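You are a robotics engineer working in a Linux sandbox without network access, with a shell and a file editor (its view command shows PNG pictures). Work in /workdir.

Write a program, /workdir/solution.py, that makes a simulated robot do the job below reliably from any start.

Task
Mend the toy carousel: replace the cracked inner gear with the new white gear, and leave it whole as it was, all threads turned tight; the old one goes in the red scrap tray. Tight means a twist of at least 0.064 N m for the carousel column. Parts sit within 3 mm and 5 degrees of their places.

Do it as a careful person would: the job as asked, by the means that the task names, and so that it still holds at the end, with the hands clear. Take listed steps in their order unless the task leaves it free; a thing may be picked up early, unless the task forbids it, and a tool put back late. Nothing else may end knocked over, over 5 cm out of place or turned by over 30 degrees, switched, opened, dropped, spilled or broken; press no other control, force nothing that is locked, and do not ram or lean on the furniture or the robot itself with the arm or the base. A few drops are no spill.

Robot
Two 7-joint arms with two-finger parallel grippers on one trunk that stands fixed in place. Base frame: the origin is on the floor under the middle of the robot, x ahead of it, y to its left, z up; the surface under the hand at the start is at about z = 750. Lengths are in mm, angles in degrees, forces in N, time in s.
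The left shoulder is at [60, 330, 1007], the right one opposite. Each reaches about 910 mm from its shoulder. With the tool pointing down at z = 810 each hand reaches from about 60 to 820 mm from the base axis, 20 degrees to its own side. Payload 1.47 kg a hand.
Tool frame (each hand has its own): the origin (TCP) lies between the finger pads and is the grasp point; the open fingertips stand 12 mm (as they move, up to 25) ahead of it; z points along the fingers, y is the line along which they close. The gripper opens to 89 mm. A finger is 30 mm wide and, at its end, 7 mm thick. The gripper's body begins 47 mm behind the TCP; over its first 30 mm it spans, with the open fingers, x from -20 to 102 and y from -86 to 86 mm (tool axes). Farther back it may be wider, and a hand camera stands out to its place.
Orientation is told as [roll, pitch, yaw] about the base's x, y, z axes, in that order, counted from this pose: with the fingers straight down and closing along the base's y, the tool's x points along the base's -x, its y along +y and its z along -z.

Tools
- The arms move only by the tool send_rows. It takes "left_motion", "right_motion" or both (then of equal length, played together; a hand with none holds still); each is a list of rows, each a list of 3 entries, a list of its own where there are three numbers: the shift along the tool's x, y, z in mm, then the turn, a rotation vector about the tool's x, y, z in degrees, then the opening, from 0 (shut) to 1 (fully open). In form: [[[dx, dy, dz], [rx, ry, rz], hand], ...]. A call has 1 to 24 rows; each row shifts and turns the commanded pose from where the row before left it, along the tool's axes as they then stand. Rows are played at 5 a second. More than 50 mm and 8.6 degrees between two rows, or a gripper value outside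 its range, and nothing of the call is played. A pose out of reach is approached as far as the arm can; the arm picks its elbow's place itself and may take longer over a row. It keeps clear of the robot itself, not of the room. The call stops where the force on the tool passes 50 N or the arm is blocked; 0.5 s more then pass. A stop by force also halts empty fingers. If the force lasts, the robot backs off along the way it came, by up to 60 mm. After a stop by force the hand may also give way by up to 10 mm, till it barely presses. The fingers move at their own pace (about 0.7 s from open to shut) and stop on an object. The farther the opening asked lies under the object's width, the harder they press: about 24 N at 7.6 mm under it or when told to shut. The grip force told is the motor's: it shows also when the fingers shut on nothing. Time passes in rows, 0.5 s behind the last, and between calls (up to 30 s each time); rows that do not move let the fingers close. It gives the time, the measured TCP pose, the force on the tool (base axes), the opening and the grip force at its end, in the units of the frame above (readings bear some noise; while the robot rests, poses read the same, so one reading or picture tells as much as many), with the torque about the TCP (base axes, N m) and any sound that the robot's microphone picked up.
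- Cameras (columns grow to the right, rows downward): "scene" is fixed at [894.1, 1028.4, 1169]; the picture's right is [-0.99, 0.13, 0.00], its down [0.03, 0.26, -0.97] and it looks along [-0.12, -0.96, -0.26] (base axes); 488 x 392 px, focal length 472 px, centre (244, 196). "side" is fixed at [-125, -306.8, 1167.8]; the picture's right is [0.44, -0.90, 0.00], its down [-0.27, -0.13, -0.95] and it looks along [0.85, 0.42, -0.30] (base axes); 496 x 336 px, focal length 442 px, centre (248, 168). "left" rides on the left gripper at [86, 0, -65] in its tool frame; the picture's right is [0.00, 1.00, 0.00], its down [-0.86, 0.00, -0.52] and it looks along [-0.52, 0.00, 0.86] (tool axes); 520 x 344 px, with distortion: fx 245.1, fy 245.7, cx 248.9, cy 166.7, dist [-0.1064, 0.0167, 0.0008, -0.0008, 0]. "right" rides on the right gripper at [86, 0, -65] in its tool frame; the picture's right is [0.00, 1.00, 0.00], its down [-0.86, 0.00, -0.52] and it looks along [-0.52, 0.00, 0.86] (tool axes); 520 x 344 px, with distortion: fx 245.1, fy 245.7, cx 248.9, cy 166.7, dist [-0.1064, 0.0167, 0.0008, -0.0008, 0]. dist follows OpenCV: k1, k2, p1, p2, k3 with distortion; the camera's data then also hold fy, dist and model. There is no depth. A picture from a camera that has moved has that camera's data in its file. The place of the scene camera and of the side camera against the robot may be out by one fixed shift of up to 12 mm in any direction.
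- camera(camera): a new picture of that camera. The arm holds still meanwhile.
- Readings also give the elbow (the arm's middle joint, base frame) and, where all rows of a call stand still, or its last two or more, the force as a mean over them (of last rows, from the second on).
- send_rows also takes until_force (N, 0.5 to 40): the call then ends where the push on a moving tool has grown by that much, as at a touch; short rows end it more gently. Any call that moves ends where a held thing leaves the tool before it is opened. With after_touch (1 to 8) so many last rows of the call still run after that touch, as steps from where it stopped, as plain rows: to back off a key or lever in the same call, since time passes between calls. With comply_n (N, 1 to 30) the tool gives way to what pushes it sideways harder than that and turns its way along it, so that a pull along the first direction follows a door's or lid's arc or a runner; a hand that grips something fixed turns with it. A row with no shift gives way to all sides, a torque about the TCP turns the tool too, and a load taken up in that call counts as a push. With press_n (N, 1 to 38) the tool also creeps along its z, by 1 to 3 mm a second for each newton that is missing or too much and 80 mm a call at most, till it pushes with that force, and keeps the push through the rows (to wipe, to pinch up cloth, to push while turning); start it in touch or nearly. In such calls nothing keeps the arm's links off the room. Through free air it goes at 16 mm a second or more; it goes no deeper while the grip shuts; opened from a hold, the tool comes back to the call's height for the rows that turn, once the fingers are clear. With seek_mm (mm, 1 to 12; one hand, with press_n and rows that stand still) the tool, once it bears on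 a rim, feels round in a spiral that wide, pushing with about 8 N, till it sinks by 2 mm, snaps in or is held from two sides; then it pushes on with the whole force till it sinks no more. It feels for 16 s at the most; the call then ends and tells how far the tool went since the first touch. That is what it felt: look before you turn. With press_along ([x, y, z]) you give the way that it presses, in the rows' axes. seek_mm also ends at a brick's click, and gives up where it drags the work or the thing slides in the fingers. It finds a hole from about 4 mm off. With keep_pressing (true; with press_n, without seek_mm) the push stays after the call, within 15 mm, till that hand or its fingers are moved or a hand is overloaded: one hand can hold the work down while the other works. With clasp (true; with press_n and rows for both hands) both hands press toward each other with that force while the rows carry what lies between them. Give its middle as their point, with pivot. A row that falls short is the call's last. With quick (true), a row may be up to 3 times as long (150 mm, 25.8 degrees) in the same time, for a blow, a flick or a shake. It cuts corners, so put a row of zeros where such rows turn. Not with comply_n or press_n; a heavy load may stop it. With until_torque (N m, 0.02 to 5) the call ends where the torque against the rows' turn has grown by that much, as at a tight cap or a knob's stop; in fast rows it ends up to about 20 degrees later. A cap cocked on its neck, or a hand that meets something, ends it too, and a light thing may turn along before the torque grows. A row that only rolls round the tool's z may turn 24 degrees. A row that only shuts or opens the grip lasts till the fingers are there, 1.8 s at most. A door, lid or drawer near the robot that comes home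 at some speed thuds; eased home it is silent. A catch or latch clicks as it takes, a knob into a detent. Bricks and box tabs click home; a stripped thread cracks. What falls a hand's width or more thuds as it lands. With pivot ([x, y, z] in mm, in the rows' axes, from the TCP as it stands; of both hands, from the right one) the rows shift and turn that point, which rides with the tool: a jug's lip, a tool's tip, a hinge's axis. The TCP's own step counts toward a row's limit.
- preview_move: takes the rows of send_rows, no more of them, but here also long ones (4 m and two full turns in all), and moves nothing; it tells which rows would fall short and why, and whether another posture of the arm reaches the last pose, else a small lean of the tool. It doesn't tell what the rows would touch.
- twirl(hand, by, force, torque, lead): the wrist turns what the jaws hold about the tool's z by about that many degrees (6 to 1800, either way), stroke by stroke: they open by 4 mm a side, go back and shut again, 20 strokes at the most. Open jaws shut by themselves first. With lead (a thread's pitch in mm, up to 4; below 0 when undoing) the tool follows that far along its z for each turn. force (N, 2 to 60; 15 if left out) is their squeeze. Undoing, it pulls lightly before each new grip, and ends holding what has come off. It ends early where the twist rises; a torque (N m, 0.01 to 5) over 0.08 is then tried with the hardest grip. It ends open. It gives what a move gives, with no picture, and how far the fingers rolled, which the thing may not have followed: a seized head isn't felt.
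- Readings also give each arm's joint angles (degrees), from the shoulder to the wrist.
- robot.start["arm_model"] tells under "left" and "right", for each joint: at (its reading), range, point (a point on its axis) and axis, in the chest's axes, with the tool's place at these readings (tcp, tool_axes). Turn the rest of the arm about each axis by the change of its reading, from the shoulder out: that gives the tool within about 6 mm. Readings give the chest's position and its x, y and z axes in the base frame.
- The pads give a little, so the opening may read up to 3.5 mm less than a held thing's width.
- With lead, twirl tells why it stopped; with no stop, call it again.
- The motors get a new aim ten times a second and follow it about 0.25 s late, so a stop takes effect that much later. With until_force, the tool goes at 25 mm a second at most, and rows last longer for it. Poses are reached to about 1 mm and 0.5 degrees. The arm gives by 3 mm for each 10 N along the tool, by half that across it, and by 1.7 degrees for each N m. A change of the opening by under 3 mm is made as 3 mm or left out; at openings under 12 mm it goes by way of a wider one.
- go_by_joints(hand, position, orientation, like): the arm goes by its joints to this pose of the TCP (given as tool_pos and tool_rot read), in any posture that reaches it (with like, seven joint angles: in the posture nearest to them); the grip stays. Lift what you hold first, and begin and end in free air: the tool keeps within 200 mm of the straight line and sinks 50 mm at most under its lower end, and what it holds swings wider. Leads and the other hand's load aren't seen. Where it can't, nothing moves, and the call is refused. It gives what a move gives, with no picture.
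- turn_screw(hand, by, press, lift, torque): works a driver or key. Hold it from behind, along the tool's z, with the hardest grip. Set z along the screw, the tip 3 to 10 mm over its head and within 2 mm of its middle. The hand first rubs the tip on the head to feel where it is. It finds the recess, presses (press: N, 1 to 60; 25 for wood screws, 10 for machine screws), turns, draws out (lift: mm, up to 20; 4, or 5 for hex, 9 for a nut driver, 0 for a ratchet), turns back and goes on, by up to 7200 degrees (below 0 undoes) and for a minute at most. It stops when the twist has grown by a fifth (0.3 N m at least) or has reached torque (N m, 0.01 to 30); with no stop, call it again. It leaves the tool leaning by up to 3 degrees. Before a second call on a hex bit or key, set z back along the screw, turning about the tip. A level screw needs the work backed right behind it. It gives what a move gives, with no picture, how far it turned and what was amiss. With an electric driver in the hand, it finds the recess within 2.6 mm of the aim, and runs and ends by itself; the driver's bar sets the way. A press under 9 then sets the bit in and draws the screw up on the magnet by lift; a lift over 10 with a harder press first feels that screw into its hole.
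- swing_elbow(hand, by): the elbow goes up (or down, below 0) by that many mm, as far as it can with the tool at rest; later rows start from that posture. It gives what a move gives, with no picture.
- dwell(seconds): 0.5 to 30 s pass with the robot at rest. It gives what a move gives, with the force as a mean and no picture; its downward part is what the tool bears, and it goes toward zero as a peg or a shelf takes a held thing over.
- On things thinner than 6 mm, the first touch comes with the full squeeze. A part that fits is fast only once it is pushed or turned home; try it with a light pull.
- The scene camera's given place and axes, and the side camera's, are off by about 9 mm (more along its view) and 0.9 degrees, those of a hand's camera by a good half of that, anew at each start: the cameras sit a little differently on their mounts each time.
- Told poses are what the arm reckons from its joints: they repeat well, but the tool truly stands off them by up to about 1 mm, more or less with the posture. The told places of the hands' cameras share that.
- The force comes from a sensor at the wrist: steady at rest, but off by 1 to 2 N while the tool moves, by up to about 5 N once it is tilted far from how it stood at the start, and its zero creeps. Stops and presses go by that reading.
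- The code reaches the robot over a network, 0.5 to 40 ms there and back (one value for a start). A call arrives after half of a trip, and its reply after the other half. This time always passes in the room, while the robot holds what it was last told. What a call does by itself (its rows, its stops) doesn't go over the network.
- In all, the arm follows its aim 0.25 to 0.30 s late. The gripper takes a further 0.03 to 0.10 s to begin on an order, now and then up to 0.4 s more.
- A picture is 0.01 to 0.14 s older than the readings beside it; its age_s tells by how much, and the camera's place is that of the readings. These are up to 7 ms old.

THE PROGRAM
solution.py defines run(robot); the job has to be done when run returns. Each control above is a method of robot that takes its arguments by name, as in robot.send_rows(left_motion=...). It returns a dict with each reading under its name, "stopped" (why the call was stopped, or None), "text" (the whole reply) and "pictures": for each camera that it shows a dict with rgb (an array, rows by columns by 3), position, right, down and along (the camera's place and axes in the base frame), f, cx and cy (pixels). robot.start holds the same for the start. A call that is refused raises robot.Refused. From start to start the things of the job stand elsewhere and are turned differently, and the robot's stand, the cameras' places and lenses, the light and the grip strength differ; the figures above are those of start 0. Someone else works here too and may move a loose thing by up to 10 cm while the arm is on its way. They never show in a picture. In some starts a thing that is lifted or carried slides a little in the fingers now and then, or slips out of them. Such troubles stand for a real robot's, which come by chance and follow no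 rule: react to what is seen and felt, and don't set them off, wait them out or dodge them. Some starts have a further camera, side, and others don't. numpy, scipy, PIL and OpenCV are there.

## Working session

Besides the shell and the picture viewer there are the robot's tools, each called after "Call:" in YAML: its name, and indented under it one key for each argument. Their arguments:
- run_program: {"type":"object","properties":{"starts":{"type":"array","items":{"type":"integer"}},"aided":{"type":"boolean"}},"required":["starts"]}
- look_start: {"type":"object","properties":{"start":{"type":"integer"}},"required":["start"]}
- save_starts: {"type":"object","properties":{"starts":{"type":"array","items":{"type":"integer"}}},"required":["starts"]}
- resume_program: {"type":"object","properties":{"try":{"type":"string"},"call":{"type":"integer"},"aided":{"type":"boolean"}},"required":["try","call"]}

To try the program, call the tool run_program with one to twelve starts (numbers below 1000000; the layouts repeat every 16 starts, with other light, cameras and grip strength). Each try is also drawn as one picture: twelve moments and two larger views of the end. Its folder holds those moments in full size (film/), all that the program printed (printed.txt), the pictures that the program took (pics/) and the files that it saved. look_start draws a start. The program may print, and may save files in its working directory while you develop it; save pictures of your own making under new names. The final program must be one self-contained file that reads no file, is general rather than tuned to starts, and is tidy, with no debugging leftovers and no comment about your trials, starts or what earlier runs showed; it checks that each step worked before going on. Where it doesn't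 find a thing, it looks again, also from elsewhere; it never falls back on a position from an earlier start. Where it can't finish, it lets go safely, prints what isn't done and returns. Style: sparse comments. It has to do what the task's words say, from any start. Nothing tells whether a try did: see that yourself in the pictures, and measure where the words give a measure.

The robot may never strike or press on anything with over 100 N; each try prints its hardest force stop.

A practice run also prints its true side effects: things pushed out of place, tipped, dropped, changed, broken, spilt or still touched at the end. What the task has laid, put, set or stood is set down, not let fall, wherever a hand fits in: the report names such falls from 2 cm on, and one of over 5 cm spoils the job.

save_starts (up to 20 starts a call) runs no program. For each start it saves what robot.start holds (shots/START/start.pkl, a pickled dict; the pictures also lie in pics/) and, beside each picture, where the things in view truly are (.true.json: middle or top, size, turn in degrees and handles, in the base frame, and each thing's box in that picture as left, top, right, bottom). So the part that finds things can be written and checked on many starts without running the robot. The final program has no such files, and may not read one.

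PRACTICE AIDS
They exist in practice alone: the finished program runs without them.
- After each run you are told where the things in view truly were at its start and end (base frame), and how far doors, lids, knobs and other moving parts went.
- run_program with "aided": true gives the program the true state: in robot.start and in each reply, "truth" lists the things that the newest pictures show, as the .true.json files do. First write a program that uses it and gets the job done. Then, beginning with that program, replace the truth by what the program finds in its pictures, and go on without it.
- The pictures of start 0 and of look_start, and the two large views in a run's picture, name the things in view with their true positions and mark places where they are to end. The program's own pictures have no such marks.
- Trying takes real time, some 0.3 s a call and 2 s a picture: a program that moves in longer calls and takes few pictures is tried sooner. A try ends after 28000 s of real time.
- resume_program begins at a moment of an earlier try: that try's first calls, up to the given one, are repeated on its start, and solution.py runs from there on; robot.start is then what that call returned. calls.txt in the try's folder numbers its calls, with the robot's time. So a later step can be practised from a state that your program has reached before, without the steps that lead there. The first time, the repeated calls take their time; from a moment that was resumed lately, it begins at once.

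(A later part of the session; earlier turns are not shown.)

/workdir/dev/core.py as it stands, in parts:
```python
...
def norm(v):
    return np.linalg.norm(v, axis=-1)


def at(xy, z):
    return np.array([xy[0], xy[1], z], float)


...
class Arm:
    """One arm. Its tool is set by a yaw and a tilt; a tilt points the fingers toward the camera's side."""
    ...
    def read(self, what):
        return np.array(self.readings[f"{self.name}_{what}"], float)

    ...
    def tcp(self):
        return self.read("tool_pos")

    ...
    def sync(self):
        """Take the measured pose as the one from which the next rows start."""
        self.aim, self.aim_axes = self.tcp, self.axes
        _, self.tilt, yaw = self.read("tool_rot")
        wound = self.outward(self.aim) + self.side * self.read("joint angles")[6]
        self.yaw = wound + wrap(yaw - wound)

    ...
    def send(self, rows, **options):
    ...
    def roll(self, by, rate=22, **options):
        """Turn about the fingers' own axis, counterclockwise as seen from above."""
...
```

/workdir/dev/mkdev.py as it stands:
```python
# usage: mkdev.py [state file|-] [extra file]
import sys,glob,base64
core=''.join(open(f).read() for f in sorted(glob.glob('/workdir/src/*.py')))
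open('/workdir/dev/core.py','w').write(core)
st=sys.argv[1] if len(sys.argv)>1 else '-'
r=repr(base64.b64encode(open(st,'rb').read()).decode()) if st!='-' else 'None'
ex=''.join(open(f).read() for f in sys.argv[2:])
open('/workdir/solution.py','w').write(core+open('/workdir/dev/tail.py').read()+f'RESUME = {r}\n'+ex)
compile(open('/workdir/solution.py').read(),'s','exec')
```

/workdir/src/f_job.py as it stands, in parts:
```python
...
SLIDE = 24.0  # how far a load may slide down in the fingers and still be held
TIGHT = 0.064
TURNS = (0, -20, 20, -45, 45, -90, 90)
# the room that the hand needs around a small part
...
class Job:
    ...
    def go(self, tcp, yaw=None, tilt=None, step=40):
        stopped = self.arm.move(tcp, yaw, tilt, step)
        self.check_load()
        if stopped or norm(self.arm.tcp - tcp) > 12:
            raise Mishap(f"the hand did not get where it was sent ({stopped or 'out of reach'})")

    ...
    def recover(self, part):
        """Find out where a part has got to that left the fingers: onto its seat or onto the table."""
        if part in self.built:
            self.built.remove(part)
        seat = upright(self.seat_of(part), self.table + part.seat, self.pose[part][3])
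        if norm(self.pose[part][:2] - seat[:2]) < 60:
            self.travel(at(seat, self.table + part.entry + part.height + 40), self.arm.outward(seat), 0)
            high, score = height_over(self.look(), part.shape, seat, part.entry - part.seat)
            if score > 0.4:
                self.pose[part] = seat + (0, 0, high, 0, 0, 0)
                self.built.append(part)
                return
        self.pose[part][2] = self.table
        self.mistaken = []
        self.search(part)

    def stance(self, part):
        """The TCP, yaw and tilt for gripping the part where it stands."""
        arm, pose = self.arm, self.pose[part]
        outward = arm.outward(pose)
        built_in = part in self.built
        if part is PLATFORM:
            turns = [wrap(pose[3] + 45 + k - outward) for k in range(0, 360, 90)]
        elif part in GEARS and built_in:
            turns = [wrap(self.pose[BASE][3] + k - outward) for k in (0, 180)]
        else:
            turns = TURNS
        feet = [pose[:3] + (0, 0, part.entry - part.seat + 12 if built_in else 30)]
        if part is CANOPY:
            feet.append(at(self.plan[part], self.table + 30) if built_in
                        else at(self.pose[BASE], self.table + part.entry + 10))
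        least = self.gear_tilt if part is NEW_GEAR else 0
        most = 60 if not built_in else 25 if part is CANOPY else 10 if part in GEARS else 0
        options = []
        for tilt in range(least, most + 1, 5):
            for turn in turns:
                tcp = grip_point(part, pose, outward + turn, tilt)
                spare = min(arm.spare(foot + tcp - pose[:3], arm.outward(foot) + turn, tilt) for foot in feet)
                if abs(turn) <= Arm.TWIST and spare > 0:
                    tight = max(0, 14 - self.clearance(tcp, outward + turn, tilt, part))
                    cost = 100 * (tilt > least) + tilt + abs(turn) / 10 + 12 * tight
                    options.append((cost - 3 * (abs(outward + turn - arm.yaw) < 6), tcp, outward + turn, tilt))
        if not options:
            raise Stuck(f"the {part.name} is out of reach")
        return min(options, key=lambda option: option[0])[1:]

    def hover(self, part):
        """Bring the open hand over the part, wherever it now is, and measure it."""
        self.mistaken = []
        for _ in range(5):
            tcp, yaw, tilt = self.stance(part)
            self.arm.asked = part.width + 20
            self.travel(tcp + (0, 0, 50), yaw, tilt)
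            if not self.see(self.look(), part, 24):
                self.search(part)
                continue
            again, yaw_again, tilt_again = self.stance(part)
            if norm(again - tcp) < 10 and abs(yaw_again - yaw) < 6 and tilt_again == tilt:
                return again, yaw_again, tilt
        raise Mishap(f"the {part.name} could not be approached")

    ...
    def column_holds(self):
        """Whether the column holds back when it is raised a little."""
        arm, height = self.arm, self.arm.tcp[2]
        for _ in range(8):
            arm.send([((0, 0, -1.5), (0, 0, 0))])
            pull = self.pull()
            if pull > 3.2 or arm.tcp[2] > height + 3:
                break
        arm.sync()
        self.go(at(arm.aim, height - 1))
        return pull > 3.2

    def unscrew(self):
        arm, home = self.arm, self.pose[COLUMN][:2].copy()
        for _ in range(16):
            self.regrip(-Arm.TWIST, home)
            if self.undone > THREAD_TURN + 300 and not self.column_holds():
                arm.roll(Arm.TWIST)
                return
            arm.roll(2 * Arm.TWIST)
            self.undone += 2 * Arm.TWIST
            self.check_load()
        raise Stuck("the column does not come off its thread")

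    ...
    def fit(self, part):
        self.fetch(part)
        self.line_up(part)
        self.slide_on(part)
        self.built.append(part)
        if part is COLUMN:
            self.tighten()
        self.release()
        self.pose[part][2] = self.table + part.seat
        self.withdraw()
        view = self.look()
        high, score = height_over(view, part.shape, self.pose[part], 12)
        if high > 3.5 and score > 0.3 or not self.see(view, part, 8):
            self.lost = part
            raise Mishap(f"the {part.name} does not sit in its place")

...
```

View /workdir/dev/v.png

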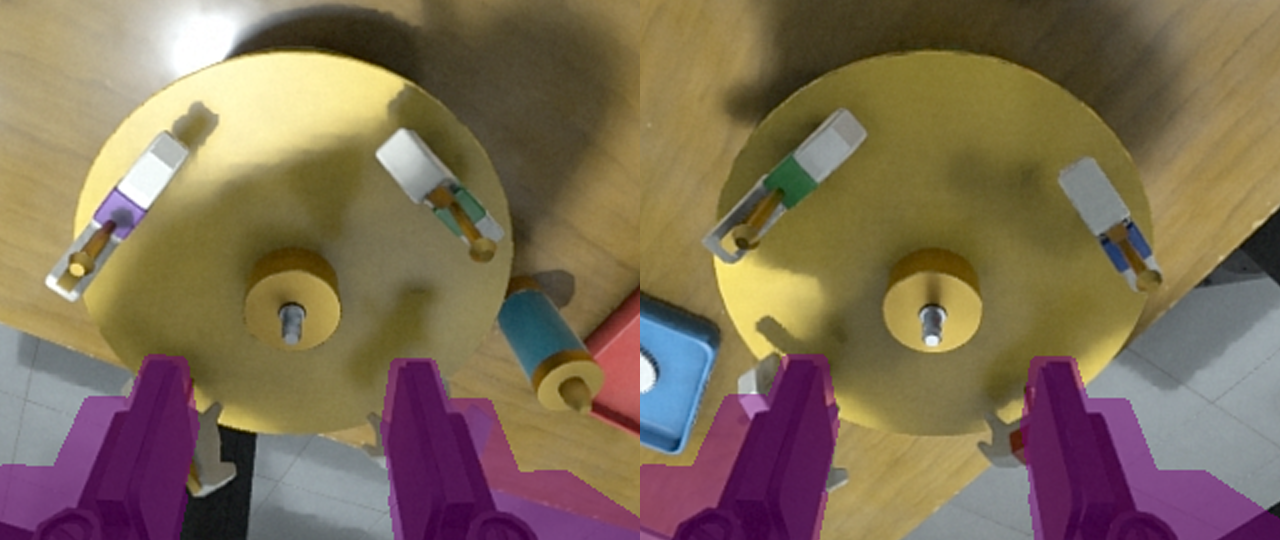

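```bash
cd /workdir; awk '/=== fit white/,/=== fit drive/' runs/021_start35/log.txt | grep -v "spot" | cut -c1-200 | sed -n '/> line_up/,$p'; grep -h "height_over" runs/021_*/log.txt | awk '{print $2"/"$4}' | tr '\n' ' '
```

```text
> line_up white gear
#294 t351 l3  p[361.6 -67.7 891.8] r[0.0 0.0 127.1] F[0.7 -0.1 -0.3] T[0.020 0.120 0.000] w14.4 f19.4  
#295 t354 l11  p[632.9 77.7 891.0] r[0.2 0.3 -153.9] F[0.3 -0.5 0.0] T[0.070 0.050 0.000] w14.4 f20.3  
#296 t355 l2  p[633.0 77.4 850.0] r[0.0 0.0 -153.9] F[0.9 0.1 0.2] T[-0.020 0.140 0.010] w14.4 f19.8  
#297 t356 l1  p[632.5 77.3 849.4] r[0.0 0.0 -153.9] F[0.8 0.3 0.1] T[-0.030 0.130 0.010] w14.4 f19.9  
#298 pic left
   INHAND white gear true-model(tool) [-0.7 0.1 0.5] tilt 0 model lean 0.4
   drop -0.3 match 0.32
   see base True [665.3 93.3 749.4 206.2] moved 0.2 ERR [0.3 0.3] true [665.0, 93.0, 804.0] yaw -154.0 tilt 0
#299 t357 l1  p[632.3 76.8 833.8] r[0.0 0.0 -153.9] F[0.9 0.2 0.1] T[-0.020 0.140 0.000] w14.4 f19.6  
#300 t358 l1  p[633.6 78.1 833.0] r[0.0 0.0 -153.9] F[0.7 0.5 0.2] T[-0.070 0.100 0.000] w14.4 f19.9  
#301 t358 l1  p[632.2 76.8 832.7] r[0.0 0.0 -153.9] F[0.5 0.3 0.1] T[-0.040 0.080 0.000] w14.4 f19.8  
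#302 t359 l1  p[633.5 76.7 833.1] r[0.0 0.0 -153.4] F[0.6 0.0 0.1] T[0.010 0.090 0.000] w14.4 f20.5  
> slide_on white gear
#303 t361 l13 until_force=3 p[633.3 77.1 823.5] r[0.0 0.0 -153.4] F[0.8 0.3 0.2] T[-0.040 0.120 0.000] w14.4 f19.9 STOP TOUCH as was asked; the commanded pose now lies on the  
#304 t362 l10 until_force=3 p[633.0 77.3 822.9] r[-0.1 -0.1 -153.4] F[-0.3 0.3 0.0] T[-0.020 0.130 0.000] w14.4 f19.0 STOP TOUCH as was asked; the commanded pose now lies on the  
#305 t373 l2 press_n=6 seek_mm=4 p[631.0 77.2 802.6] r[-0.1 0.3 -152.2] F[0.0 -1.6 0.1] T[-0.050 0.140 0.000] w14.1 f19.5 STOP it sank and bears again, or is held from two sides; the commanded pose is
#306 t374 l3 until_force=3 p[631.0 77.2 802.6] r[-0.1 0.3 -152.2] F[0.4 -2.4 0.0] T[-0.100 0.120 0.010] w14.1 f20.5 STOP TOUCH as was asked; the commanded pose now lies on the  
#307 t375 l1  p[631.2 78.5 802.1] r[-0.1 0.3 -152.2] F[0.6 -0.2 0.3] T[0.030 0.110 0.000] w31.8 f0.1  
#308 t376 l1  p[632.0 78.7 828.2] r[0.0 0.3 -152.2] F[0.7 -0.1 0.5] T[0.030 0.110 0.000] w31.8 f0.0  
#309 t377 l1  p[631.5 77.9 853.4] r[0.0 0.3 -152.2] F[0.7 -0.1 0.6] T[0.020 0.110 0.000] w31.8 f0.1  
#310 t378 l1  p[631.7 79.0 852.2] r[-0.1 0.3 -152.2] F[0.6 0.0 0.2] T[0.010 0.100 0.010] w31.8 f0.1  
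#311 pic left
   height_over 3.5 score 0.35
PRINT the white gear does not sit in its place; trying again
> back_off
#312 t379 l1  p[631.7 78.9 852.2] r[-0.1 0.3 -152.2] F[0.7 -0.1 0.1] T[0.030 0.110 0.000] w50.0 f0.1  
#313 t381 l1  p[630.8 78.3 876.3] r[-0.1 0.3 -152.2] F[0.8 0.1 0.4] T[-0.010 0.120 0.000] w50.0 f0.1  
#314 t382 l1  p[631.4 78.4 901.3] r[0.0 0.3 -152.2] F[0.7 0.2 0.2] T[-0.020 0.100 0.000] w50.0 f0.0  
> recover white gear
#315 t384 l7  p[633.3 77.1 891.4] r[0.0 0.3 156.3] F[0.6 0.0 0.3] T[0.010 0.090 0.010] w50.0 f0.0  
#316 t385 l2  p[633.1 77.0 857.5] r[0.0 0.2 156.3] F[0.5 -0.1 0.4] T[0.030 0.090 0.000] w50.0 f0.0  
#317 t386 l1  p[632.9 77.1 857.0] r[0.0 0.1 156.3] F[0.5 -0.4 0.1] T[0.070 0.080 0.000] w50.0 f0.0  
#318 pic left
   height_over 3.8 score 0.47
> fetch white gear
> grasp white gear
> hover white gear
#319 t388 l1  p[633.0 77.1 890.5] r[0.0 0.1 156.3] F[0.9 0.2 0.7] T[-0.030 0.150 0.000] w34.0 f0.0  
#320 t391 l7  p[633.3 77.1 891.4] r[0.2 0.0 -153.9] F[0.6 0.1 0.3] T[-0.010 0.100 0.000] w34.0 f0.1  
#321 t392 l2  p[633.1 77.8 857.9] r[0.2 0.0 -153.9] F[0.9 -0.1 0.7] T[0.020 0.150 0.000] w34.0 f0.0  
#322 t392 l1  p[632.8 77.9 857.5] r[0.2 0.0 -153.9] F[0.8 0.0 0.3] T[0.010 0.130 0.010] w34.0 f0.1  
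#323 pic left
   see base True [663.5 92.2 749.3 206.2] moved 2.1 ERR [0.5 0.2] true [663.0, 92.0, 804.0] yaw -155.0 tilt 0
   see white gear True [631.2 76.5 773.9 35.1] moved 2.1 ERR [1.2 -0.5] true [630.0, 77.0, 782.0] yaw -122.0 tilt 0
#324 t393 l1  p[630.9 76.7 858.0] r[0.2 0.0 -153.9] F[0.8 -0.2 0.5] T[0.040 0.140 0.000] w34.0 f0.1  
#325 t396 l11 until_force=4 p[631.0 76.5 806.7] r[-0.2 0.0 -153.8] F[0.7 -0.1 0.8] T[0.020 0.120 0.010] w34.0 f0.2  
#326 t397 l1  p[631.1 76.5 807.1] r[-0.1 0.0 -153.8] F[0.7 -0.2 0.5] T[0.040 0.110 0.010] w34.0 f0.0  
#327 pic left
   see base True [663.6 92.2 749.6 205.1] moved 0.2 ERR [0.6 0.2] true [663.0, 92.0, 804.0] yaw -155.0 tilt 0
   see white gear True [631.1 76.9 773.9 35.1] moved 0.4 ERR [1.1 -0.1] true [630.0, 77.0, 782.0] yaw -122.0 tilt 0
#328 t398 l1  p[631.1 76.5 807.0] r[-0.1 0.0 -153.8] F[0.7 -0.2 0.5] T[0.040 0.110 0.010] w34.0 f0.0  
#329 t399 l1  p[631.1 77.6 807.0] r[-0.1 0.0 -153.8] F[0.7 -0.3 0.7] T[0.050 0.120 0.000] w34.0 f0.1  
#330 t400 l1  p[631.1 76.4 807.0] r[-0.1 0.0 -153.8] F[0.8 0.3 0.5] T[-0.040 0.130 0.010] w34.0 f0.1  
#331 t401 l1  p[631.0 76.5 807.0] r[-0.2 0.0 -153.8] F[0.3 0.7 0.6] T[-0.030 0.130 0.010] w14.1 f19.8  
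#332 t402 l3  p[630.7 76.6 837.6] r[-0.1 0.0 -153.8] F[0.9 -0.1 0.1] T[0.020 0.140 0.000] w14.1 f20.0  
> line_up white gear
#333 t403 l2  p[630.9 76.7 891.8] r[-0.1 0.0 -153.8] F[0.2 -0.1 0.4] T[0.020 0.040 0.000] w14.1 f19.8  
#334 t404 l1  p[631.0 76.7 891.9] r[0.3 -0.2 -154.8] F[0.8 0.5 0.0] T[-0.070 0.130 0.000] w14.1 f20.0  
#335 t405 l2  p[631.0 76.7 849.9] r[0.4 -0.2 -154.8] F[0.9 -0.1 0.6] T[0.010 0.140 0.000] w14.1 f19.4  
#336 t406 l1  p[630.6 76.8 849.5] r[0.3 -0.2 -154.8] F[0.7 -0.1 0.3] T[0.020 0.120 0.000] w14.1 f19.8  
#337 pic left
   INHAND white gear true-model(tool) [-1.1 0.4 3.6] tilt 1 model lean 0.5
   drop 2.5 match 0.27
   see base True [663.6 92.2 749.5 205.1] moved 0.0 ERR [0.6 0.2] true [663.0, 92.0, 804.0] yaw -155.0 tilt 0
#338 t407 l1  p[631.5 76.6 832.7] r[-0.1 0.0 -154.8] F[0.7 0.3 0.3] T[-0.050 0.110 0.000] w14.1 f19.7  
#339 t407 l1  p[630.3 76.7 832.6] r[-0.1 0.0 -154.8] F[0.9 0.3 0.1] T[-0.020 0.150 0.000] w14.1 f20.3  
#340 t408 l1  p[630.4 76.7 832.6] r[-0.1 0.0 -155.3] F[0.8 0.2 0.4] T[-0.030 0.130 0.000] w14.1 f19.9  
#341 t409 l1  p[631.3 76.8 832.4] r[0.3 -0.2 -154.8] F[0.8 0.4 0.3] T[-0.060 0.130 0.000] w14.1 f19.4  
> slide_on white gear
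#342 t412 l13 until_force=3 p[631.2 76.6 807.2] r[0.3 -0.2 -154.8] F[0.7 -0.1 0.6] T[0.020 0.100 0.000] w13.7 f19.4 STOP TOUCH as was asked; the commanded pose now lies on the  
#343 t413 l4 until_force=3 p[631.2 76.7 807.2] r[0.2 0.1 -154.8] F[0.6 0.3 0.9] T[0.000 0.100 0.010] w13.7 f20.0 STOP TOUCH as was asked; the commanded pose now lies on the  
#344 t413 l1  p[631.3 76.6 807.2] r[-0.3 0.3 -154.8] F[0.9 0.3 0.3] T[-0.030 0.150 0.000] w13.7 f20.0  
#345 pic left
   INHAND white gear true-model(tool) [-0.5 -0.3 3.3] tilt 0 model lean 0.3
   drop -0.8 match 0.21
#346 t415 l4 press_n=3 p[631.3 76.3 807.0] r[-0.1 0.3 -147.7] F[-0.6 1.5 4.0] T[0.000 0.190 -0.010] w13.7 f19.4  
#347 t416 l4 until_force=3 p[631.1 76.2 807.0] r[-0.1 0.3 -147.7] F[0.6 0.5 0.9] T[-0.040 0.120 0.000] w13.7 f19.5 STOP TOUCH as was asked; the commanded pose now lies on the  
#348 t417 l1  p[631.2 76.3 807.0] r[-0.1 0.3 -147.8] F[0.6 0.1 0.6] T[-0.010 0.130 0.010] w13.7 f19.9  
#349 pic left
   INHAND white gear true-model(tool) [-0.7 0.2 3.1] tilt 0 model lean 0.3
   drop 12.9 match 0.06
#350 t419 l7 press_n=3 p[631.3 76.4 807.0] r[-0.1 0.4 -161.7] F[0.2 -0.1 2.8] T[0.070 0.160 0.020] w13.7 f19.6  
#351 t420 l4 until_force=3 p[631.2 76.4 807.0] r[-0.1 0.4 -161.7] F[0.7 0.1 1.2] T[0.020 0.140 0.000] w13.7 f20.2 STOP TOUCH as was asked; the commanded pose now lies on the  
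#352 t421 l1  p[631.2 76.4 807.0] r[-0.1 0.4 -161.7] F[0.8 0.0 0.8] T[0.020 0.150 0.000] w13.7 f20.4  
#353 pic left
   INHAND white gear true-model(tool) [-0.8 0.4 4.1] tilt 0 model lean 0.4
   drop 2.3 match 0.28
#354 t422 l1  p[631.2 76.4 807.0] r[-0.1 0.3 -161.7] F[0.8 0.0 0.4] T[0.000 0.130 0.000] w31.4 f0.3  
#355 t423 l1  p[631.3 77.0 831.7] r[0.0 0.4 -161.7] F[0.6 0.1 0.5] T[-0.010 0.090 0.010] w31.4 f0.0  
#356 t424 l1  p[631.8 76.9 857.2] r[0.0 0.4 -161.7] F[0.6 0.0 0.2] T[0.010 0.090 0.000] w31.4 f0.0  
#357 t425 l1  p[631.6 77.0 856.5] r[-0.1 0.3 -161.7] F[0.5 0.0 0.1] T[0.010 0.080 0.000] w31.4 f0.0  
#358 pic left
   height_over 1.8 score 0.50
   see base True [663.7 92.1 749.2 205.1] moved 0.2 ERR [0.7 0.1] true [663.0, 92.0, 804.0] yaw -155.0 tilt 0
   see white gear True [629.8 76.0 770.0 27.2] moved 1.9 ERR [-1.2 -0.0] true [631.0, 76.0, 782.0] yaw -136.0 tilt 0
=== fit drive wheel at call 358
0.4/0.59 0.9/0.64 -0.4/0.70 -0.1/0.48 -0.2/0.47 -0.2/0.97 -0.2/0.61 -2.3/0.57 -0.9/0.62 0.1/0.84 -0.5/0.51 -0.2/0.98 3.5/0.35 3.8/0.47 1.8/0.50 -1.9/0.65 -0.0/0.66 0.0/0.65 -0.6/0.41 -0.2/0.88 1.0/0.41 0.0/0.69 -0.3/0.73 -0.2/0.53 -0.2/0.41 -0.0/0.92 2.5/0.50 0.6/0.62 -0.2/0.71 -0.1/0.77 0.1/0.39 -0.1/0.93 1.1/0.39 0.3/0.69 -0.2/0.66 0.1/0.72 -0.0/0.52 -0.1/0.97 2.1/0.46 0.2/0.65 -0.1/0.63 0.5/0.65 0.8/0.39 -0.1/0.98 1.6/0.34 -1.3/0.62 -0.4/0.67 -0.6/0.69 -0.5/0.54 -0.2/0.95 -1.0/0.73 1.0/0.32 0.3/0.74 -0.5/0.68 -0.4/0.62 0.2/0.59 0.1/0.91 
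```

```bash
cd /workdir; awk '/=== remove cover/,/=== remove drive/' runs/021_start44/log.txt | grep -v "spot" | cut -c1-200 | sed -n '8,40p'; grep -l "slipped" runs/*/log.txt
```

```text
#183 pic left
   see cover True [302.9 600.4 779.4 2.9] moved 0.4 ERR [0.9 0.4] true [302.0, 600.0, 799.0] yaw -87.0 tilt 0
#184 t226 l1  p[304.2 600.4 883.7] r[-0.1 0.1 -112.0] F[0.3 -0.5 0.6] T[0.080 0.000 -0.010] w62.4 f0.1  
#185 t228 l10 until_force=4 p[303.0 600.5 833.3] r[-0.1 0.1 -112.0] F[0.6 -0.2 0.2] T[0.030 0.050 0.000] w62.4 f0.0  
#186 t229 l1  p[303.1 600.4 833.6] r[-0.1 0.1 -112.0] F[0.5 -0.3 0.1] T[0.050 0.040 -0.010] w62.4 f0.0  
#187 pic left
   see cover True [303.0 600.7 779.3 2.9] moved 0.3 ERR [1.0 0.7] true [302.0, 600.0, 799.0] yaw -87.0 tilt 0
#188 t230 l1  p[303.1 600.4 833.6] r[-0.2 0.1 -112.0] F[0.9 -0.2 0.4] T[0.060 0.090 -0.010] w41.6 f28.0  
#189 t232 l8  p[303.2 600.9 888.7] r[-0.1 0.0 -112.0] F[0.4 -0.4 -0.1] T[0.040 0.030 -0.010] w30.4 f0.1 STOP the held thing left the tool; the commanded pose is now the measured one 
PRINT the cover slipped out of the fingers; trying again
> back_off
#190 t233 l1  p[303.1 600.7 888.7] r[-0.1 -0.1 -112.0] F[0.6 -0.3 0.3] T[0.040 0.040 -0.010] w48.4 f0.0  
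#191 t234 l1  p[303.3 600.7 913.3] r[-0.1 0.1 -112.0] F[0.4 -0.3 0.4] T[0.050 0.020 -0.010] w48.4 f0.1  
#192 t235 l1  p[303.0 600.6 938.9] r[-0.1 0.0 -112.0] F[0.2 -0.2 0.5] T[0.040 -0.010 0.000] w48.4 f0.1  
> recover cover
#193 t235 l1  p[303.2 601.0 942.0] r[-0.1 0.0 -112.0] F[0.4 -0.5 0.0] T[0.070 0.010 -0.010] w48.4 f0.0  
#194 t237 l3  p[303.1 601.0 943.0] r[0.1 -0.1 -132.1] F[0.0 -0.1 0.2] T[0.020 -0.030 -0.010] w48.4 f0.0  
#195 t237 l1  p[303.3 600.9 943.1] r[0.2 -0.1 -132.0] F[0.2 -0.5 0.3] T[0.070 -0.010 -0.010] w48.4 f0.2  
#196 pic left
   height_over -1.0 score 0.73
> grasp cover
> hover cover
#197 t239 l3  p[302.7 600.0 893.6] r[0.0 0.0 -151.9] F[0.3 -0.5 0.5] T[0.070 0.000 -0.010] w62.4 f0.0  
#198 t240 l1  p[303.3 600.7 882.5] r[-0.1 0.1 -151.8] F[0.5 -0.3 0.3] T[0.050 0.020 -0.010] w62.4 f0.0  
#199 t241 l1  p[303.3 600.7 882.5] r[-0.1 0.1 -151.8] F[0.4 -0.4 0.6] T[0.060 0.020 -0.010] w62.4 f0.2  
#200 pic left
   see cover True [301.9 600.1 778.7 2.9] moved 1.2 ERR [-0.1 0.1] true [302.0, 600.0, 799.0] yaw -89.0 tilt 0
#201 t242 l1  p[302.9 600.0 883.0] r[-0.1 0.1 -151.8] F[0.3 -0.3 0.4] T[0.050 0.000 -0.010] w62.4 f0.0  
#202 t245 l10 until_force=4 p[302.2 599.8 832.5] r[-0.1 0.1 -151.8] F[0.5 -0.3 0.0] T[0.050 0.030 0.000] w62.4 f0.2  
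#203 t245 l1  p[302.2 599.8 832.7] r[-0.1 0.1 -151.8] F[0.4 -0.3 0.1] T[0.040 0.010 0.000] w62.4 f0.1  
#204 pic left
   see cover True [302.7 600.4 779.4 2.9] moved 0.8 ERR [0.7 0.4] true [302.0, 600.0, 799.0] yaw -89.0 tilt 0
#205 t246 l1  p[302.9 600.4 832.8] r[-0.1 0.1 -151.8] F[0.2 -0.4 0.3] T[0.060 -0.010 -0.010] w62.4 f0.1  
runs/017_start2/log.txt
runs/019_start22/log.txt
runs/021_start44/log.txt
```

```bash
cd /workdir; python - <<'E'
import re
p='src/f_job.py'; s=open(p).read()
def rep(a,b):
    global s
    assert s.count(a)==1,(s.count(a),a); s=s.replace(a,b)
rep("options.append((cost - 3 * (abs(outward + turn - arm.yaw) < 6), tcp, outward + turn, tilt))",
    "options.append((cost - 6 * (abs(outward + turn - arm.yaw) < 15), tcp, outward + turn, tilt))")
rep("if norm(again - tcp) < 10 and abs(yaw_again - yaw) < 6 and tilt_again == tilt:",
    "if norm(again - tcp) < 10 and abs(yaw_again - yaw) < 12 and tilt_again == tilt:")
rep('''        """Whether the column holds back when it is raised a little."""
        arm, height = self.arm, self.arm.tcp[2]
        for _ in range(8):
            arm.send([((0, 0, -1.5), (0, 0, 0))])
            pull = self.pull()
            if pull > 3.2 or arm.tcp[2] > height + 3:
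                break
        arm.sync()
        self.go(at(arm.aim, height - 1))
        return pull > 3.2
''','''        """Whether the column holds back when it is raised a little; if not, it stays raised."""
        arm, height = self.arm, self.arm.tcp[2]
        for _ in range(8):
            arm.send([((0, 0, -1.5), (0, 0, 0))])
            holds = self.pull() > 3.2
            if holds or arm.tcp[2] > height + 3:
                break
        arm.sync()
        if holds:
            self.go(at(arm.aim, height - 1))
        return holds
''')
rep('''not self.column_holds():
                arm.roll(Arm.TWIST)
                return''','''not self.column_holds():
                return''')
rep("if high > 3.5 and score > 0.3 or","if high > MISFIT and score > 0.3 or")
rep("self.pose[part] = seat + (0, 0, high, 0, 0, 0)","self.pose[part] = seat + (0, 0, high * (high > MISFIT), 0, 0, 0)")
rep("TIGHT = 0.064\n","MISFIT = 4.5  # a part that stands this much too high is not on its seat\nTIGHT = 0.064\n")
open(p,'w').write(s)
E
python dev/mkdev.py -
```

```text
(no output)
```

Call:
run_program:
  starts: [39,49,50,53,55,58,60,61,62,63,68,70]
  aided: true

```text
start 39: the program ran to its end; ended at 599 s after 493 calls; force stops 0; side effects: none; picture: runs/022_start39/film.png
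truly, at the start (base frame, mm): carousel base middle [676.0, 140.0, 804.0], turned -107.0 degrees; white gear middle [773.0, 334.0, 766.0], turned -83.0 degrees; carousel cover middle [676.0, 140.0, 799.0], turned -107.0 degrees; horse platform middle [676.0, 140.0, 855.0], turned -107.0 degrees; striped canopy middle [676.0, 140.0, 941.0], turned -107.0 degrees; carousel column middle [676.0, 140.0, 888.0], turned -107.0 degrees; scrap tray top [683.0, -107.0, 754.0], turned -93.0 degrees
truly, at the end (base frame, mm): carousel base middle [679.0, 142.0, 804.0], turned -110.0 degrees; white gear middle [667.0, 108.0, 782.0], turned -103.0 degrees; carousel cover middle [680.0, 142.0, 799.0], turned -110.0 degrees; horse platform middle [680.0, 141.0, 855.0], turned -113.0 degrees; striped canopy middle [679.0, 142.0, 941.0], turned -47.0 degrees; carousel column middle [679.0, 142.0, 889.0], turned 72.0 degrees; cracked inner gear middle [683.0, -107.0, 766.0], turned -35.0 degrees; scrap tray top [683.0, -107.0, 754.0], turned -93.0 degrees
truly, parts that move: drive stick turns from 0 (shut) to 25 (open) degrees: -0 at the start, -0 to -0 on the way, -0 at the end; rear wheels turns from 0 (shut) to 360 (open) degrees: 0 at the start, 0 to 0 on the way, 0 at the end

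start 49: the program ran to its end; ended at 592 s after 501 calls; force stops 0; side effects: none; picture: runs/022_start49/film.png
truly, at the start (base frame, mm): carousel base middle [479.0, 370.0, 804.0], turned -72.0 degrees; white gear middle [476.0, 582.0, 766.0], turned -85.0 degrees; carousel cover middle [479.0, 370.0, 799.0], turned -72.0 degrees; horse platform middle [479.0, 370.0, 855.0], turned -72.0 degrees; striped canopy middle [479.0, 370.0, 941.0], turned -72.0 degrees; carousel column middle [479.0, 370.0, 888.0], turned -72.0 degrees; scrap tray top [532.0, 147.0, 754.0], turned -79.0 degrees; blue spares dish middle [476.0, 582.0, 759.0], turned -85.0 degrees; red scrap tray middle [532.0, 147.0, 759.0], turned -79.0 degrees; artificial plant middle [683.0, 484.0, 781.0], turned -129.0 degrees; plush flower middle [692.0, 351.0, 768.0]
truly, at the end (base frame, mm): carousel base middle [482.0, 370.0, 804.0], turned -78.0 degrees; white gear middle [490.0, 334.0, 782.0], turned -148.0 degrees; carousel cover middle [482.0, 370.0, 799.0], turned -77.0 degrees; horse platform middle [482.0, 370.0, 855.0], turned -77.0 degrees; striped canopy middle [482.0, 370.0, 941.0], turned -72.0 degrees; carousel column middle [482.0, 370.0, 888.0], turned 144.0 degrees; cracked inner gear middle [533.0, 147.0, 766.0], turned -22.0 degrees; scrap tray top [532.0, 147.0, 754.0], turned -79.0 degrees; blue spares dish middle [476.0, 582.0, 759.0], turned -85.0 degrees
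truly, parts that move: drive stick turns from 0 (shut) to 25 (open) degrees: -0 at the start, -0 to -0 on the way, -0 at the end; light button slides from 0 (shut) to 3 (open) mm: -0 at the start, -0 to -0 on the way, -0 at the end; rear wheels turns from 0 (shut) to 360 (open) degrees: 0 at the start, 0 to 0 on the way, 0 at the end; front wheels turns from 0 (shut) to 360 (open) degrees: 0 at the start, 0 to 0 on the way, 0 at the end

start 50: the program ran to its end; ended at 624 s after 514 calls; force stops 0; side effects: none; picture: runs/022_start50/film.png
truly, at the start (base frame, mm): carousel base middle [656.0, 107.0, 804.0], turned -131.0 degrees; white gear middle [874.0, 251.0, 766.0], turned -107.0 degrees; carousel cover middle [656.0, 107.0, 799.0], turned -131.0 degrees; horse platform middle [656.0, 107.0, 855.0], turned -131.0 degrees; striped canopy middle [656.0, 107.0, 941.0], turned -131.0 degrees; carousel column middle [656.0, 107.0, 888.0], turned -131.0 degrees; scrap tray top [608.0, -82.0, 754.0], turned -143.0 degrees; red scrap tray middle [608.0, -82.0, 759.0], turned -143.0 degrees
truly, at the end (base frame, mm): carousel base middle [657.0, 107.0, 804.0], turned -131.0 degrees; white gear middle [632.0, 80.0, 782.0], turned -55.0 degrees; carousel cover middle [656.0, 107.0, 799.0], turned -131.0 degrees; horse platform middle [657.0, 107.0, 855.0], turned -120.0 degrees; striped canopy middle [657.0, 107.0, 941.0], turned -131.0 degrees; carousel column middle [657.0, 107.0, 889.0], turned 52.0 degrees; cracked inner gear middle [608.0, -81.0, 766.0], turned 145.0 degrees; scrap tray top [608.0, -82.0, 754.0], turned -143.0 degrees
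truly, parts that move: drive stick turns from 0 (shut) to 25 (open) degrees: -0 at the start, -0 to -0 on the way, -0 at the end; front wheels turns from 0 (shut) to 360 (open) degrees: 0 at the start, 0 to 0 on the way, 0 at the end; rear wheels turns from 0 (shut) to 360 (open) degrees: 0 at the start, 0 to 0 on the way, 0 at the end

start 53: the program ran to its end; ended at 640 s after 491 calls; force stops 0; side effects: none; picture: runs/022_start53/film.png
truly, at the start (base frame, mm): carousel base middle [647.0, 126.0, 804.0], turned -132.0 degrees; white gear middle [759.0, 356.0, 766.0], turned -75.0 degrees; carousel cover middle [647.0, 126.0, 799.0], turned -132.0 degrees; horse platform middle [647.0, 126.0, 855.0], turned -132.0 degrees; striped canopy middle [647.0, 126.0, 941.0], turned -132.0 degrees; carousel column middle [647.0, 126.0, 888.0], turned -132.0 degrees; scrap tray top [697.0, -118.0, 754.0], turned -51.0 degrees
truly, at the end (base frame, mm): carousel base middle [651.0, 126.0, 804.0], turned -134.0 degrees; white gear middle [626.0, 100.0, 782.0], turned 68.0 degrees; carousel cover middle [652.0, 126.0, 799.0], turned -134.0 degrees; horse platform middle [651.0, 126.0, 855.0], turned -134.0 degrees; striped canopy middle [651.0, 126.0, 941.0], turned -72.0 degrees; carousel column middle [651.0, 126.0, 889.0], turned 51.0 degrees; cracked inner gear middle [693.0, -116.0, 766.0], turned 145.0 degrees; scrap tray top [697.0, -118.0, 754.0], turned -51.0 degrees
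truly, parts that move: front wheels turns from 0 (shut) to 360 (open) degrees: 0 at the start, 0 to 0 on the way, 0 at the end; rear wheels turns from 0 (shut) to 360 (open) degrees: 0 at the start, 0 to 0 on the way, 0 at the end

start 55: the program ran to its end; ended at 604 s after 492 calls; force stops 0; side effects: none; picture: runs/022_start55/film.png
truly, at the start (base frame, mm): carousel base middle [676.0, 140.0, 804.0], turned -107.0 degrees; white gear middle [773.0, 334.0, 766.0], turned -83.0 degrees; carousel cover middle [676.0, 140.0, 799.0], turned -107.0 degrees; horse platform middle [676.0, 140.0, 855.0], turned -107.0 degrees; striped canopy middle [676.0, 140.0, 941.0], turned -107.0 degrees; carousel column middle [676.0, 140.0, 888.0], turned -107.0 degrees; scrap tray top [683.0, -107.0, 754.0], turned -93.0 degrees
truly, at the end (base frame, mm): carousel base middle [677.0, 140.0, 804.0], turned -107.0 degrees; carousel cover middle [678.0, 140.0, 799.0], turned -107.0 degrees; horse platform middle [678.0, 140.0, 855.0], turned 167.0 degrees; striped canopy middle [677.0, 140.0, 941.0], turned -47.0 degrees; carousel column middle [677.0, 140.0, 889.0], turned 76.0 degrees; cracked inner gear middle [679.0, -106.0, 766.0], turned -35.0 degrees; scrap tray top [683.0, -107.0, 754.0], turned -93.0 degrees
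truly, parts that move: drive stick turns from 0 (shut) to 25 (open) degrees: -0 at the start, -0 to -0 on the way, -0 at the end; rear wheels turns from 0 (shut) to 360 (open) degrees: 0 at the start, 0 to 0 on the way, 0 at the end

start 58: the program ran to its end; ended at 691 s after 545 calls; force stops 0; side effects: none; picture: runs/022_start58/film.png
truly, at the start (base frame, mm): carousel base middle [674.0, -14.0, 804.0], turned -121.0 degrees; white gear middle [862.0, 73.0, 766.0], turned -125.0 degrees; carousel cover middle [674.0, -14.0, 799.0], turned -121.0 degrees; horse platform middle [674.0, -14.0, 855.0], turned -121.0 degrees; striped canopy middle [674.0, -14.0, 941.0], turned -121.0 degrees; carousel column middle [674.0, -14.0, 888.0], turned -121.0 degrees; scrap tray top [595.0, -237.0, 754.0], turned -145.0 degrees; red scrap tray middle [595.0, -237.0, 759.0], turned -145.0 degrees
truly, at the end (base frame, mm): carousel base middle [674.0, -21.0, 804.0], turned -119.0 degrees; white gear middle [656.0, -52.0, 782.0], turned -87.0 degrees; carousel cover middle [674.0, -21.0, 799.0], turned -119.0 degrees; horse platform middle [674.0, -20.0, 855.0], turned -113.0 degrees; striped canopy middle [673.0, -20.0, 941.0], turned -121.0 degrees; carousel column middle [674.0, -21.0, 889.0], turned 68.0 degrees; cracked inner gear middle [594.0, -237.0, 766.0], turned -170.0 degrees; scrap tray top [595.0, -237.0, 754.0], turned -145.0 degrees
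truly, parts that move: drive stick turns from 0 (shut) to 25 (open) degrees: -0 at the start, -0 to -0 on the way, -0 at the end; rear wheels turns from 0 (shut) to 360 (open) degrees: 0 at the start, 0 to 0 on the way, 0 at the end; front wheels turns from 0 (shut) to 360 (open) degrees: 0 at the start, 0 to 0 on the way, 0 at the end

start 60: the program ran to its end; ended at 582 s after 486 calls; force stops 0; side effects: none; picture: runs/022_start60/film.png
truly, at the start (base frame, mm): carousel base middle [302.0, 600.0, 804.0], turned -87.0 degrees; white gear middle [380.0, 822.0, 766.0], turned -70.0 degrees; carousel cover middle [302.0, 600.0, 799.0], turned -87.0 degrees; horse platform middle [302.0, 600.0, 855.0], turned -87.0 degrees; striped canopy middle [302.0, 600.0, 941.0], turned -87.0 degrees; carousel column middle [302.0, 600.0, 888.0], turned -87.0 degrees; scrap tray top [420.0, 342.0, 754.0], turned -110.0 degrees; blue spares dish middle [380.0, 822.0, 759.0], turned -70.0 degrees
truly, at the end (base frame, mm): carousel base middle [303.0, 599.0, 804.0], turned -88.0 degrees; white gear middle [305.0, 563.0, 782.0], turned 23.0 degrees; carousel cover middle [303.0, 599.0, 799.0], turned -88.0 degrees; horse platform middle [303.0, 599.0, 855.0], turned -79.0 degrees; striped canopy middle [303.0, 599.0, 941.0], turned -87.0 degrees; carousel column middle [303.0, 599.0, 888.0], turned 54.0 degrees; cracked inner gear middle [420.0, 342.0, 766.0], turned -169.0 degrees; scrap tray top [420.0, 342.0, 754.0], turned -110.0 degrees; red scrap tray middle [420.0, 342.0, 759.0], turned -110.0 degrees
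truly, parts that move: drive stick turns from 0 (shut) to 25 (open) degrees: -0 at the start, -0 to -0 on the way, -0 at the end; rear wheels turns from 0 (shut) to 360 (open) degrees: 0 at the start, 0 to 0 on the way, 0 at the end; front wheels turns from 0 (shut) to 360 (open) degrees: 0 at the start, 0 to 0 on the way, 0 at the end

start 61: the program ran to its end; ended at 601 s after 501 calls; force stops 0; side effects: none; picture: runs/022_start61/film.png
truly, at the start (base frame, mm): carousel base middle [417.0, 387.0, 804.0], turned -143.0 degrees; white gear middle [477.0, 621.0, 766.0], turned -115.0 degrees; carousel cover middle [417.0, 387.0, 799.0], turned -143.0 degrees; horse platform middle [417.0, 387.0, 855.0], turned -143.0 degrees; striped canopy middle [417.0, 387.0, 941.0], turned -143.0 degrees; carousel column middle [417.0, 387.0, 888.0], turned -143.0 degrees; scrap tray top [534.0, 119.0, 754.0], turned -92.0 degrees; red scrap tray middle [534.0, 119.0, 759.0], turned -92.0 degrees; blue spares dish middle [477.0, 621.0, 759.0], turned -115.0 degrees; artificial plant middle [683.0, 484.0, 781.0], turned -129.0 degrees
truly, at the end (base frame, mm): carousel base middle [419.0, 389.0, 804.0], turned -145.0 degrees; white gear middle [390.0, 368.0, 782.0], turned -74.0 degrees; carousel cover middle [420.0, 388.0, 799.0], turned -144.0 degrees; horse platform middle [419.0, 389.0, 855.0], turned -143.0 degrees; striped canopy middle [419.0, 389.0, 941.0], turned -143.0 degrees; carousel column middle [419.0, 389.0, 888.0], turned 81.0 degrees; cracked inner gear middle [532.0, 119.0, 766.0], turned 155.0 degrees; scrap tray top [534.0, 119.0, 754.0], turned -92.0 degrees; blue spares dish middle [477.0, 621.0, 759.0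], turned -115.0 degrees
truly, parts that move: drive stick turns from 0 (shut) to 25 (open) degrees: -0 at the start, -0 to -0 on the way, -0 at the end; rear wheels turns from 0 (shut) to 360 (open) degrees: 0 at the start, 0 to 0 on the way, 0 at the end; front wheels turns from 0 (shut) to 360 (open) degrees: 0 at the start, 0 to 0 on the way, 0 at the end

start 62: the program ran to its end; ended at 613 s after 503 calls; force stops 0; side effects: none; picture: runs/022_start62/film.png
truly, at the start (base frame, mm): carousel base middle [628.0, 159.0, 804.0], turned -170.0 degrees; white gear middle [863.0, 266.0, 766.0], turned -157.0 degrees; carousel cover middle [628.0, 159.0, 799.0], turned -170.0 degrees; horse platform middle [628.0, 159.0, 855.0], turned -170.0 degrees; striped canopy middle [628.0, 159.0, 941.0], turned -170.0 degrees; carousel column middle [628.0, 159.0, 888.0], turned -170.0 degrees; scrap tray top [559.0, -46.0, 754.0], turned -107.0 degrees; red scrap tray middle [559.0, -46.0, 759.0], turned -107.0 degrees
truly, at the end (base frame, mm): carousel base middle [629.0, 161.0, 804.0], turned -171.0 degrees; white gear middle [593.0, 155.0, 782.0], turned -34.0 degrees; carousel cover middle [629.0, 161.0, 799.0], turned -171.0 degrees; horse platform middle [630.0, 161.0, 855.0], turned -165.0 degrees; striped canopy middle [629.0, 161.0, 941.0], turned -171.0 degrees; carousel column middle [629.0, 161.0, 889.0], turned 33.0 degrees; cracked inner gear middle [558.0, -44.0, 766.0], turned 143.0 degrees; scrap tray top [559.0, -46.0, 754.0], turned -107.0 degrees
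truly, parts that move: drive stick turns from 0 (shut) to 25 (open) degrees: -0 at the start, -0 to -0 on the way, -0 at the end; front wheels turns from 0 (shut) to 360 (open) degrees: 0 at the start, 0 to 0 on the way, 0 at the end; rear wheels turns from 0 (shut) to 360 (open) degrees: 0 at the start, 0 to 0 on the way, 0 at the end

start 63: the program ran to its end; ended at 643 s after 536 calls; force stops 0; side effects: none; picture: runs/022_start63/film.png
truly, at the start (base frame, mm): carousel base middle [468.0, 378.0, 804.0], turned -113.0 degrees; white gear middle [463.0, 651.0, 766.0], turned -92.0 degrees; carousel cover middle [468.0, 378.0, 799.0], turned -113.0 degrees; horse platform middle [468.0, 378.0, 855.0], turned -113.0 degrees; striped canopy middle [468.0, 378.0, 941.0], turned -113.0 degrees; carousel column middle [468.0, 378.0, 888.0], turned -113.0 degrees; scrap tray top [478.0, 125.0, 754.0], turned -87.0 degrees; red scrap tray middle [478.0, 125.0, 759.0], turned -87.0 degrees; blue spares dish middle [463.0, 651.0, 759.0], turned -92.0 degrees; artificial plant middle [683.0, 484.0, 781.0], turned -129.0 degrees
truly, at the end (base frame, mm): carousel base middle [468.0, 379.0, 804.0], turned -114.0 degrees; carousel cover middle [468.0, 380.0, 799.0], turned -114.0 degrees; horse platform middle [468.0, 379.0, 855.0], turned -115.0 degrees; striped canopy middle [468.0, 379.0, 941.0], turned -113.0 degrees; carousel column middle [468.0, 379.0, 888.0], turned 46.0 degrees; cracked inner gear middle [475.0, 125.0, 766.0], turned 152.0 degrees; scrap tray top [478.0, 125.0, 754.0], turned -87.0 degrees; blue spares dish middle [461.0, 652.0, 759.0], turned -93.0 degrees
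truly, parts that move: drive stick turns from 0 (shut) to 25 (open) degrees: -0 at the start, -0 to -0 on the way, -0 at the end; rear wheels turns from 0 (shut) to 360 (open) degrees: 0 at the start, 0 to 0 on the way, 0 at the end; front wheels turns from 0 (shut) to 360 (open) degrees: 0 at the start, 0 to 0 on the way, 0 at the end
the white gear is no longer between the fingers; trying again
the fingers met something on their way to the white gear; trying again
the fingers met something on their way to the white gear; trying again

start 68: the program ran to its end; ended at 709 s after 553 calls; force stops 0; side effects: none; picture: runs/022_start68/film.png
truly, at the start (base frame, mm): carousel base middle [642.0, -142.0, 804.0], turned -139.0 degrees; white gear middle [819.0, 165.0, 766.0], turned -159.0 degrees; carousel cover middle [642.0, -142.0, 799.0], turned -139.0 degrees; horse platform middle [642.0, -142.0, 855.0], turned -139.0 degrees; striped canopy middle [642.0, -142.0, 941.0], turned -139.0 degrees; carousel column middle [642.0, -142.0, 888.0], turned -139.0 degrees; scrap tray top [485.0, -232.0, 754.0], turned -125.0 degrees; red scrap tray middle [485.0, -232.0, 759.0], turned -125.0 degrees
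truly, at the end (base frame, mm): carousel base middle [644.0, -143.0, 804.0], turned -141.0 degrees; white gear middle [616.0, -166.0, 782.0], turned 155.0 degrees; blue drive wheel middle [644.0, -143.0, 797.0], turned -144.0 degrees; carousel cover middle [644.0, -142.0, 799.0], turned -140.0 degrees; horse platform middle [644.0, -143.0, 855.0], turned -142.0 degrees; striped canopy middle [644.0, -143.0, 941.0], turned -80.0 degrees; carousel column middle [644.0, -143.0, 888.0], turned 60.0 degrees; cracked inner gear middle [485.0, -231.0, 766.0], turned -168.0 degrees; scrap tray top [485.0, -232.0, 754.0], turned -125.0 degrees
truly, parts that move: rear wheels turns from 0 (shut) to 360 (open) degrees: 0 at the start, 0 to 0 on the way, 0 at the end; drive stick turns from 0 (shut) to 25 (open) degrees: -0 at the start, -0 to -0 on the way, -0 at the end; front wheels turns from 0 (shut) to 360 (open) degrees: 0 at the start, 0 to 0 on the way, 0 at the end; light button slides from 0 (shut) to 3 (open) mm: -0 at the start, -0 to -0 on the way, -0 at the end; pink box lid turns from 0 (shut) to 115 (open) degrees: -0 at the start, -0 to -0 on the way, -0 at the end; blue pencil case lid turns from 0 (shut) to 115 (open) degrees: -0 at the start, -0 to -0 on the way, -0 at the end

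start 70: the program ran to its end; ended at 833 s after 706 calls; force stops 0; side effects: none; picture: runs/022_start70/film.png
truly, at the start (base frame, mm): carousel base middle [631.0, -63.0, 804.0], turned -92.0 degrees; white gear middle [821.0, 85.0, 766.0], turned -148.0 degrees; carousel cover middle [631.0, -63.0, 799.0], turned -92.0 degrees; horse platform middle [631.0, -63.0, 855.0], turned -92.0 degrees; striped canopy middle [631.0, -63.0, 941.0], turned -92.0 degrees; scrap tray top [568.0, -263.0, 754.0], turned -139.0 degrees; red scrap tray middle [568.0, -263.0, 759.0], turned -139.0 degrees
truly, at the end (base frame, mm): carousel base middle [631.0, -63.0, 804.0], turned -92.0 degrees; white gear middle [630.0, -99.0, 782.0], turned -115.0 degrees; blue drive wheel middle [631.0, -63.0, 797.0], turned -97.0 degrees; carousel cover middle [736.0, -366.0, 771.0], turned -120.0 degrees; horse platform middle [599.0, -463.0, 781.0], turned -105.0 degrees; striped canopy middle [392.0, -222.0, 782.0], turned -55.0 degrees; carousel column middle [695.0, -238.0, 792.0], turned -39.0 degrees; cracked inner gear middle [568.0, -262.0, 766.0], turned -172.0 degrees; scrap tray top [568.0, -263.0, 754.0], turned -139.0 degrees; drive stick middle [854.0, -364.0, 787.0], turned to -0.0 degrees (shut 0.0, open 25.0); radio car middle [773.0, -485.0, 777.0], turned 27.0 degrees; front wheels middle [819.0, -461.0, 765.0], turned to 0.0 degrees (shut 0.0, open 360.0); rear wheels middle [727.0, -509.0, 765.0], turned to 0.0 degrees (shut 0.0, open 360.0); plush flower middle [808.0, -241.0, 768.0]; striped plush pig middle [872.0, -307.0, 776.0]; remote control middle [898.0, -361.0, 761.0], turned 179.0 degrees
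truly, parts that move: drive stick turns from 0 (shut) to 25 (open) degrees: -0 at the start, -0 to -0 on the way, -0 at the end; rear wheels turns from 0 (shut) to 360 (open) degrees: 0 at the start, 0 to 0 on the way, 0 at the end; front wheels turns from 0 (shut) to 360 (open) degrees: 0 at the start, 0 to 0 on the way, 0 at the end; pink box lid turns from 0 (shut) to 115 (open) degrees: -0 at the start, -0 to -0 on the way, -0 at the end; blue pencil case lid turns from 0 (shut) to 115 (open) degrees: -0 at the start, -0 to -0 on the way, -0 at the end
the cover could not be brought within reach; trying again
the cover could not be brought within reach; trying again
the cover could not be brought within reach; trying again
the cover could not be brought within reach; trying again
^^^^^^^^^^^^^^^^^^^^^^^^^^^^^^^^^^^^^
SystemError: dev limit: the cover could not be brought within reach; trying again
```

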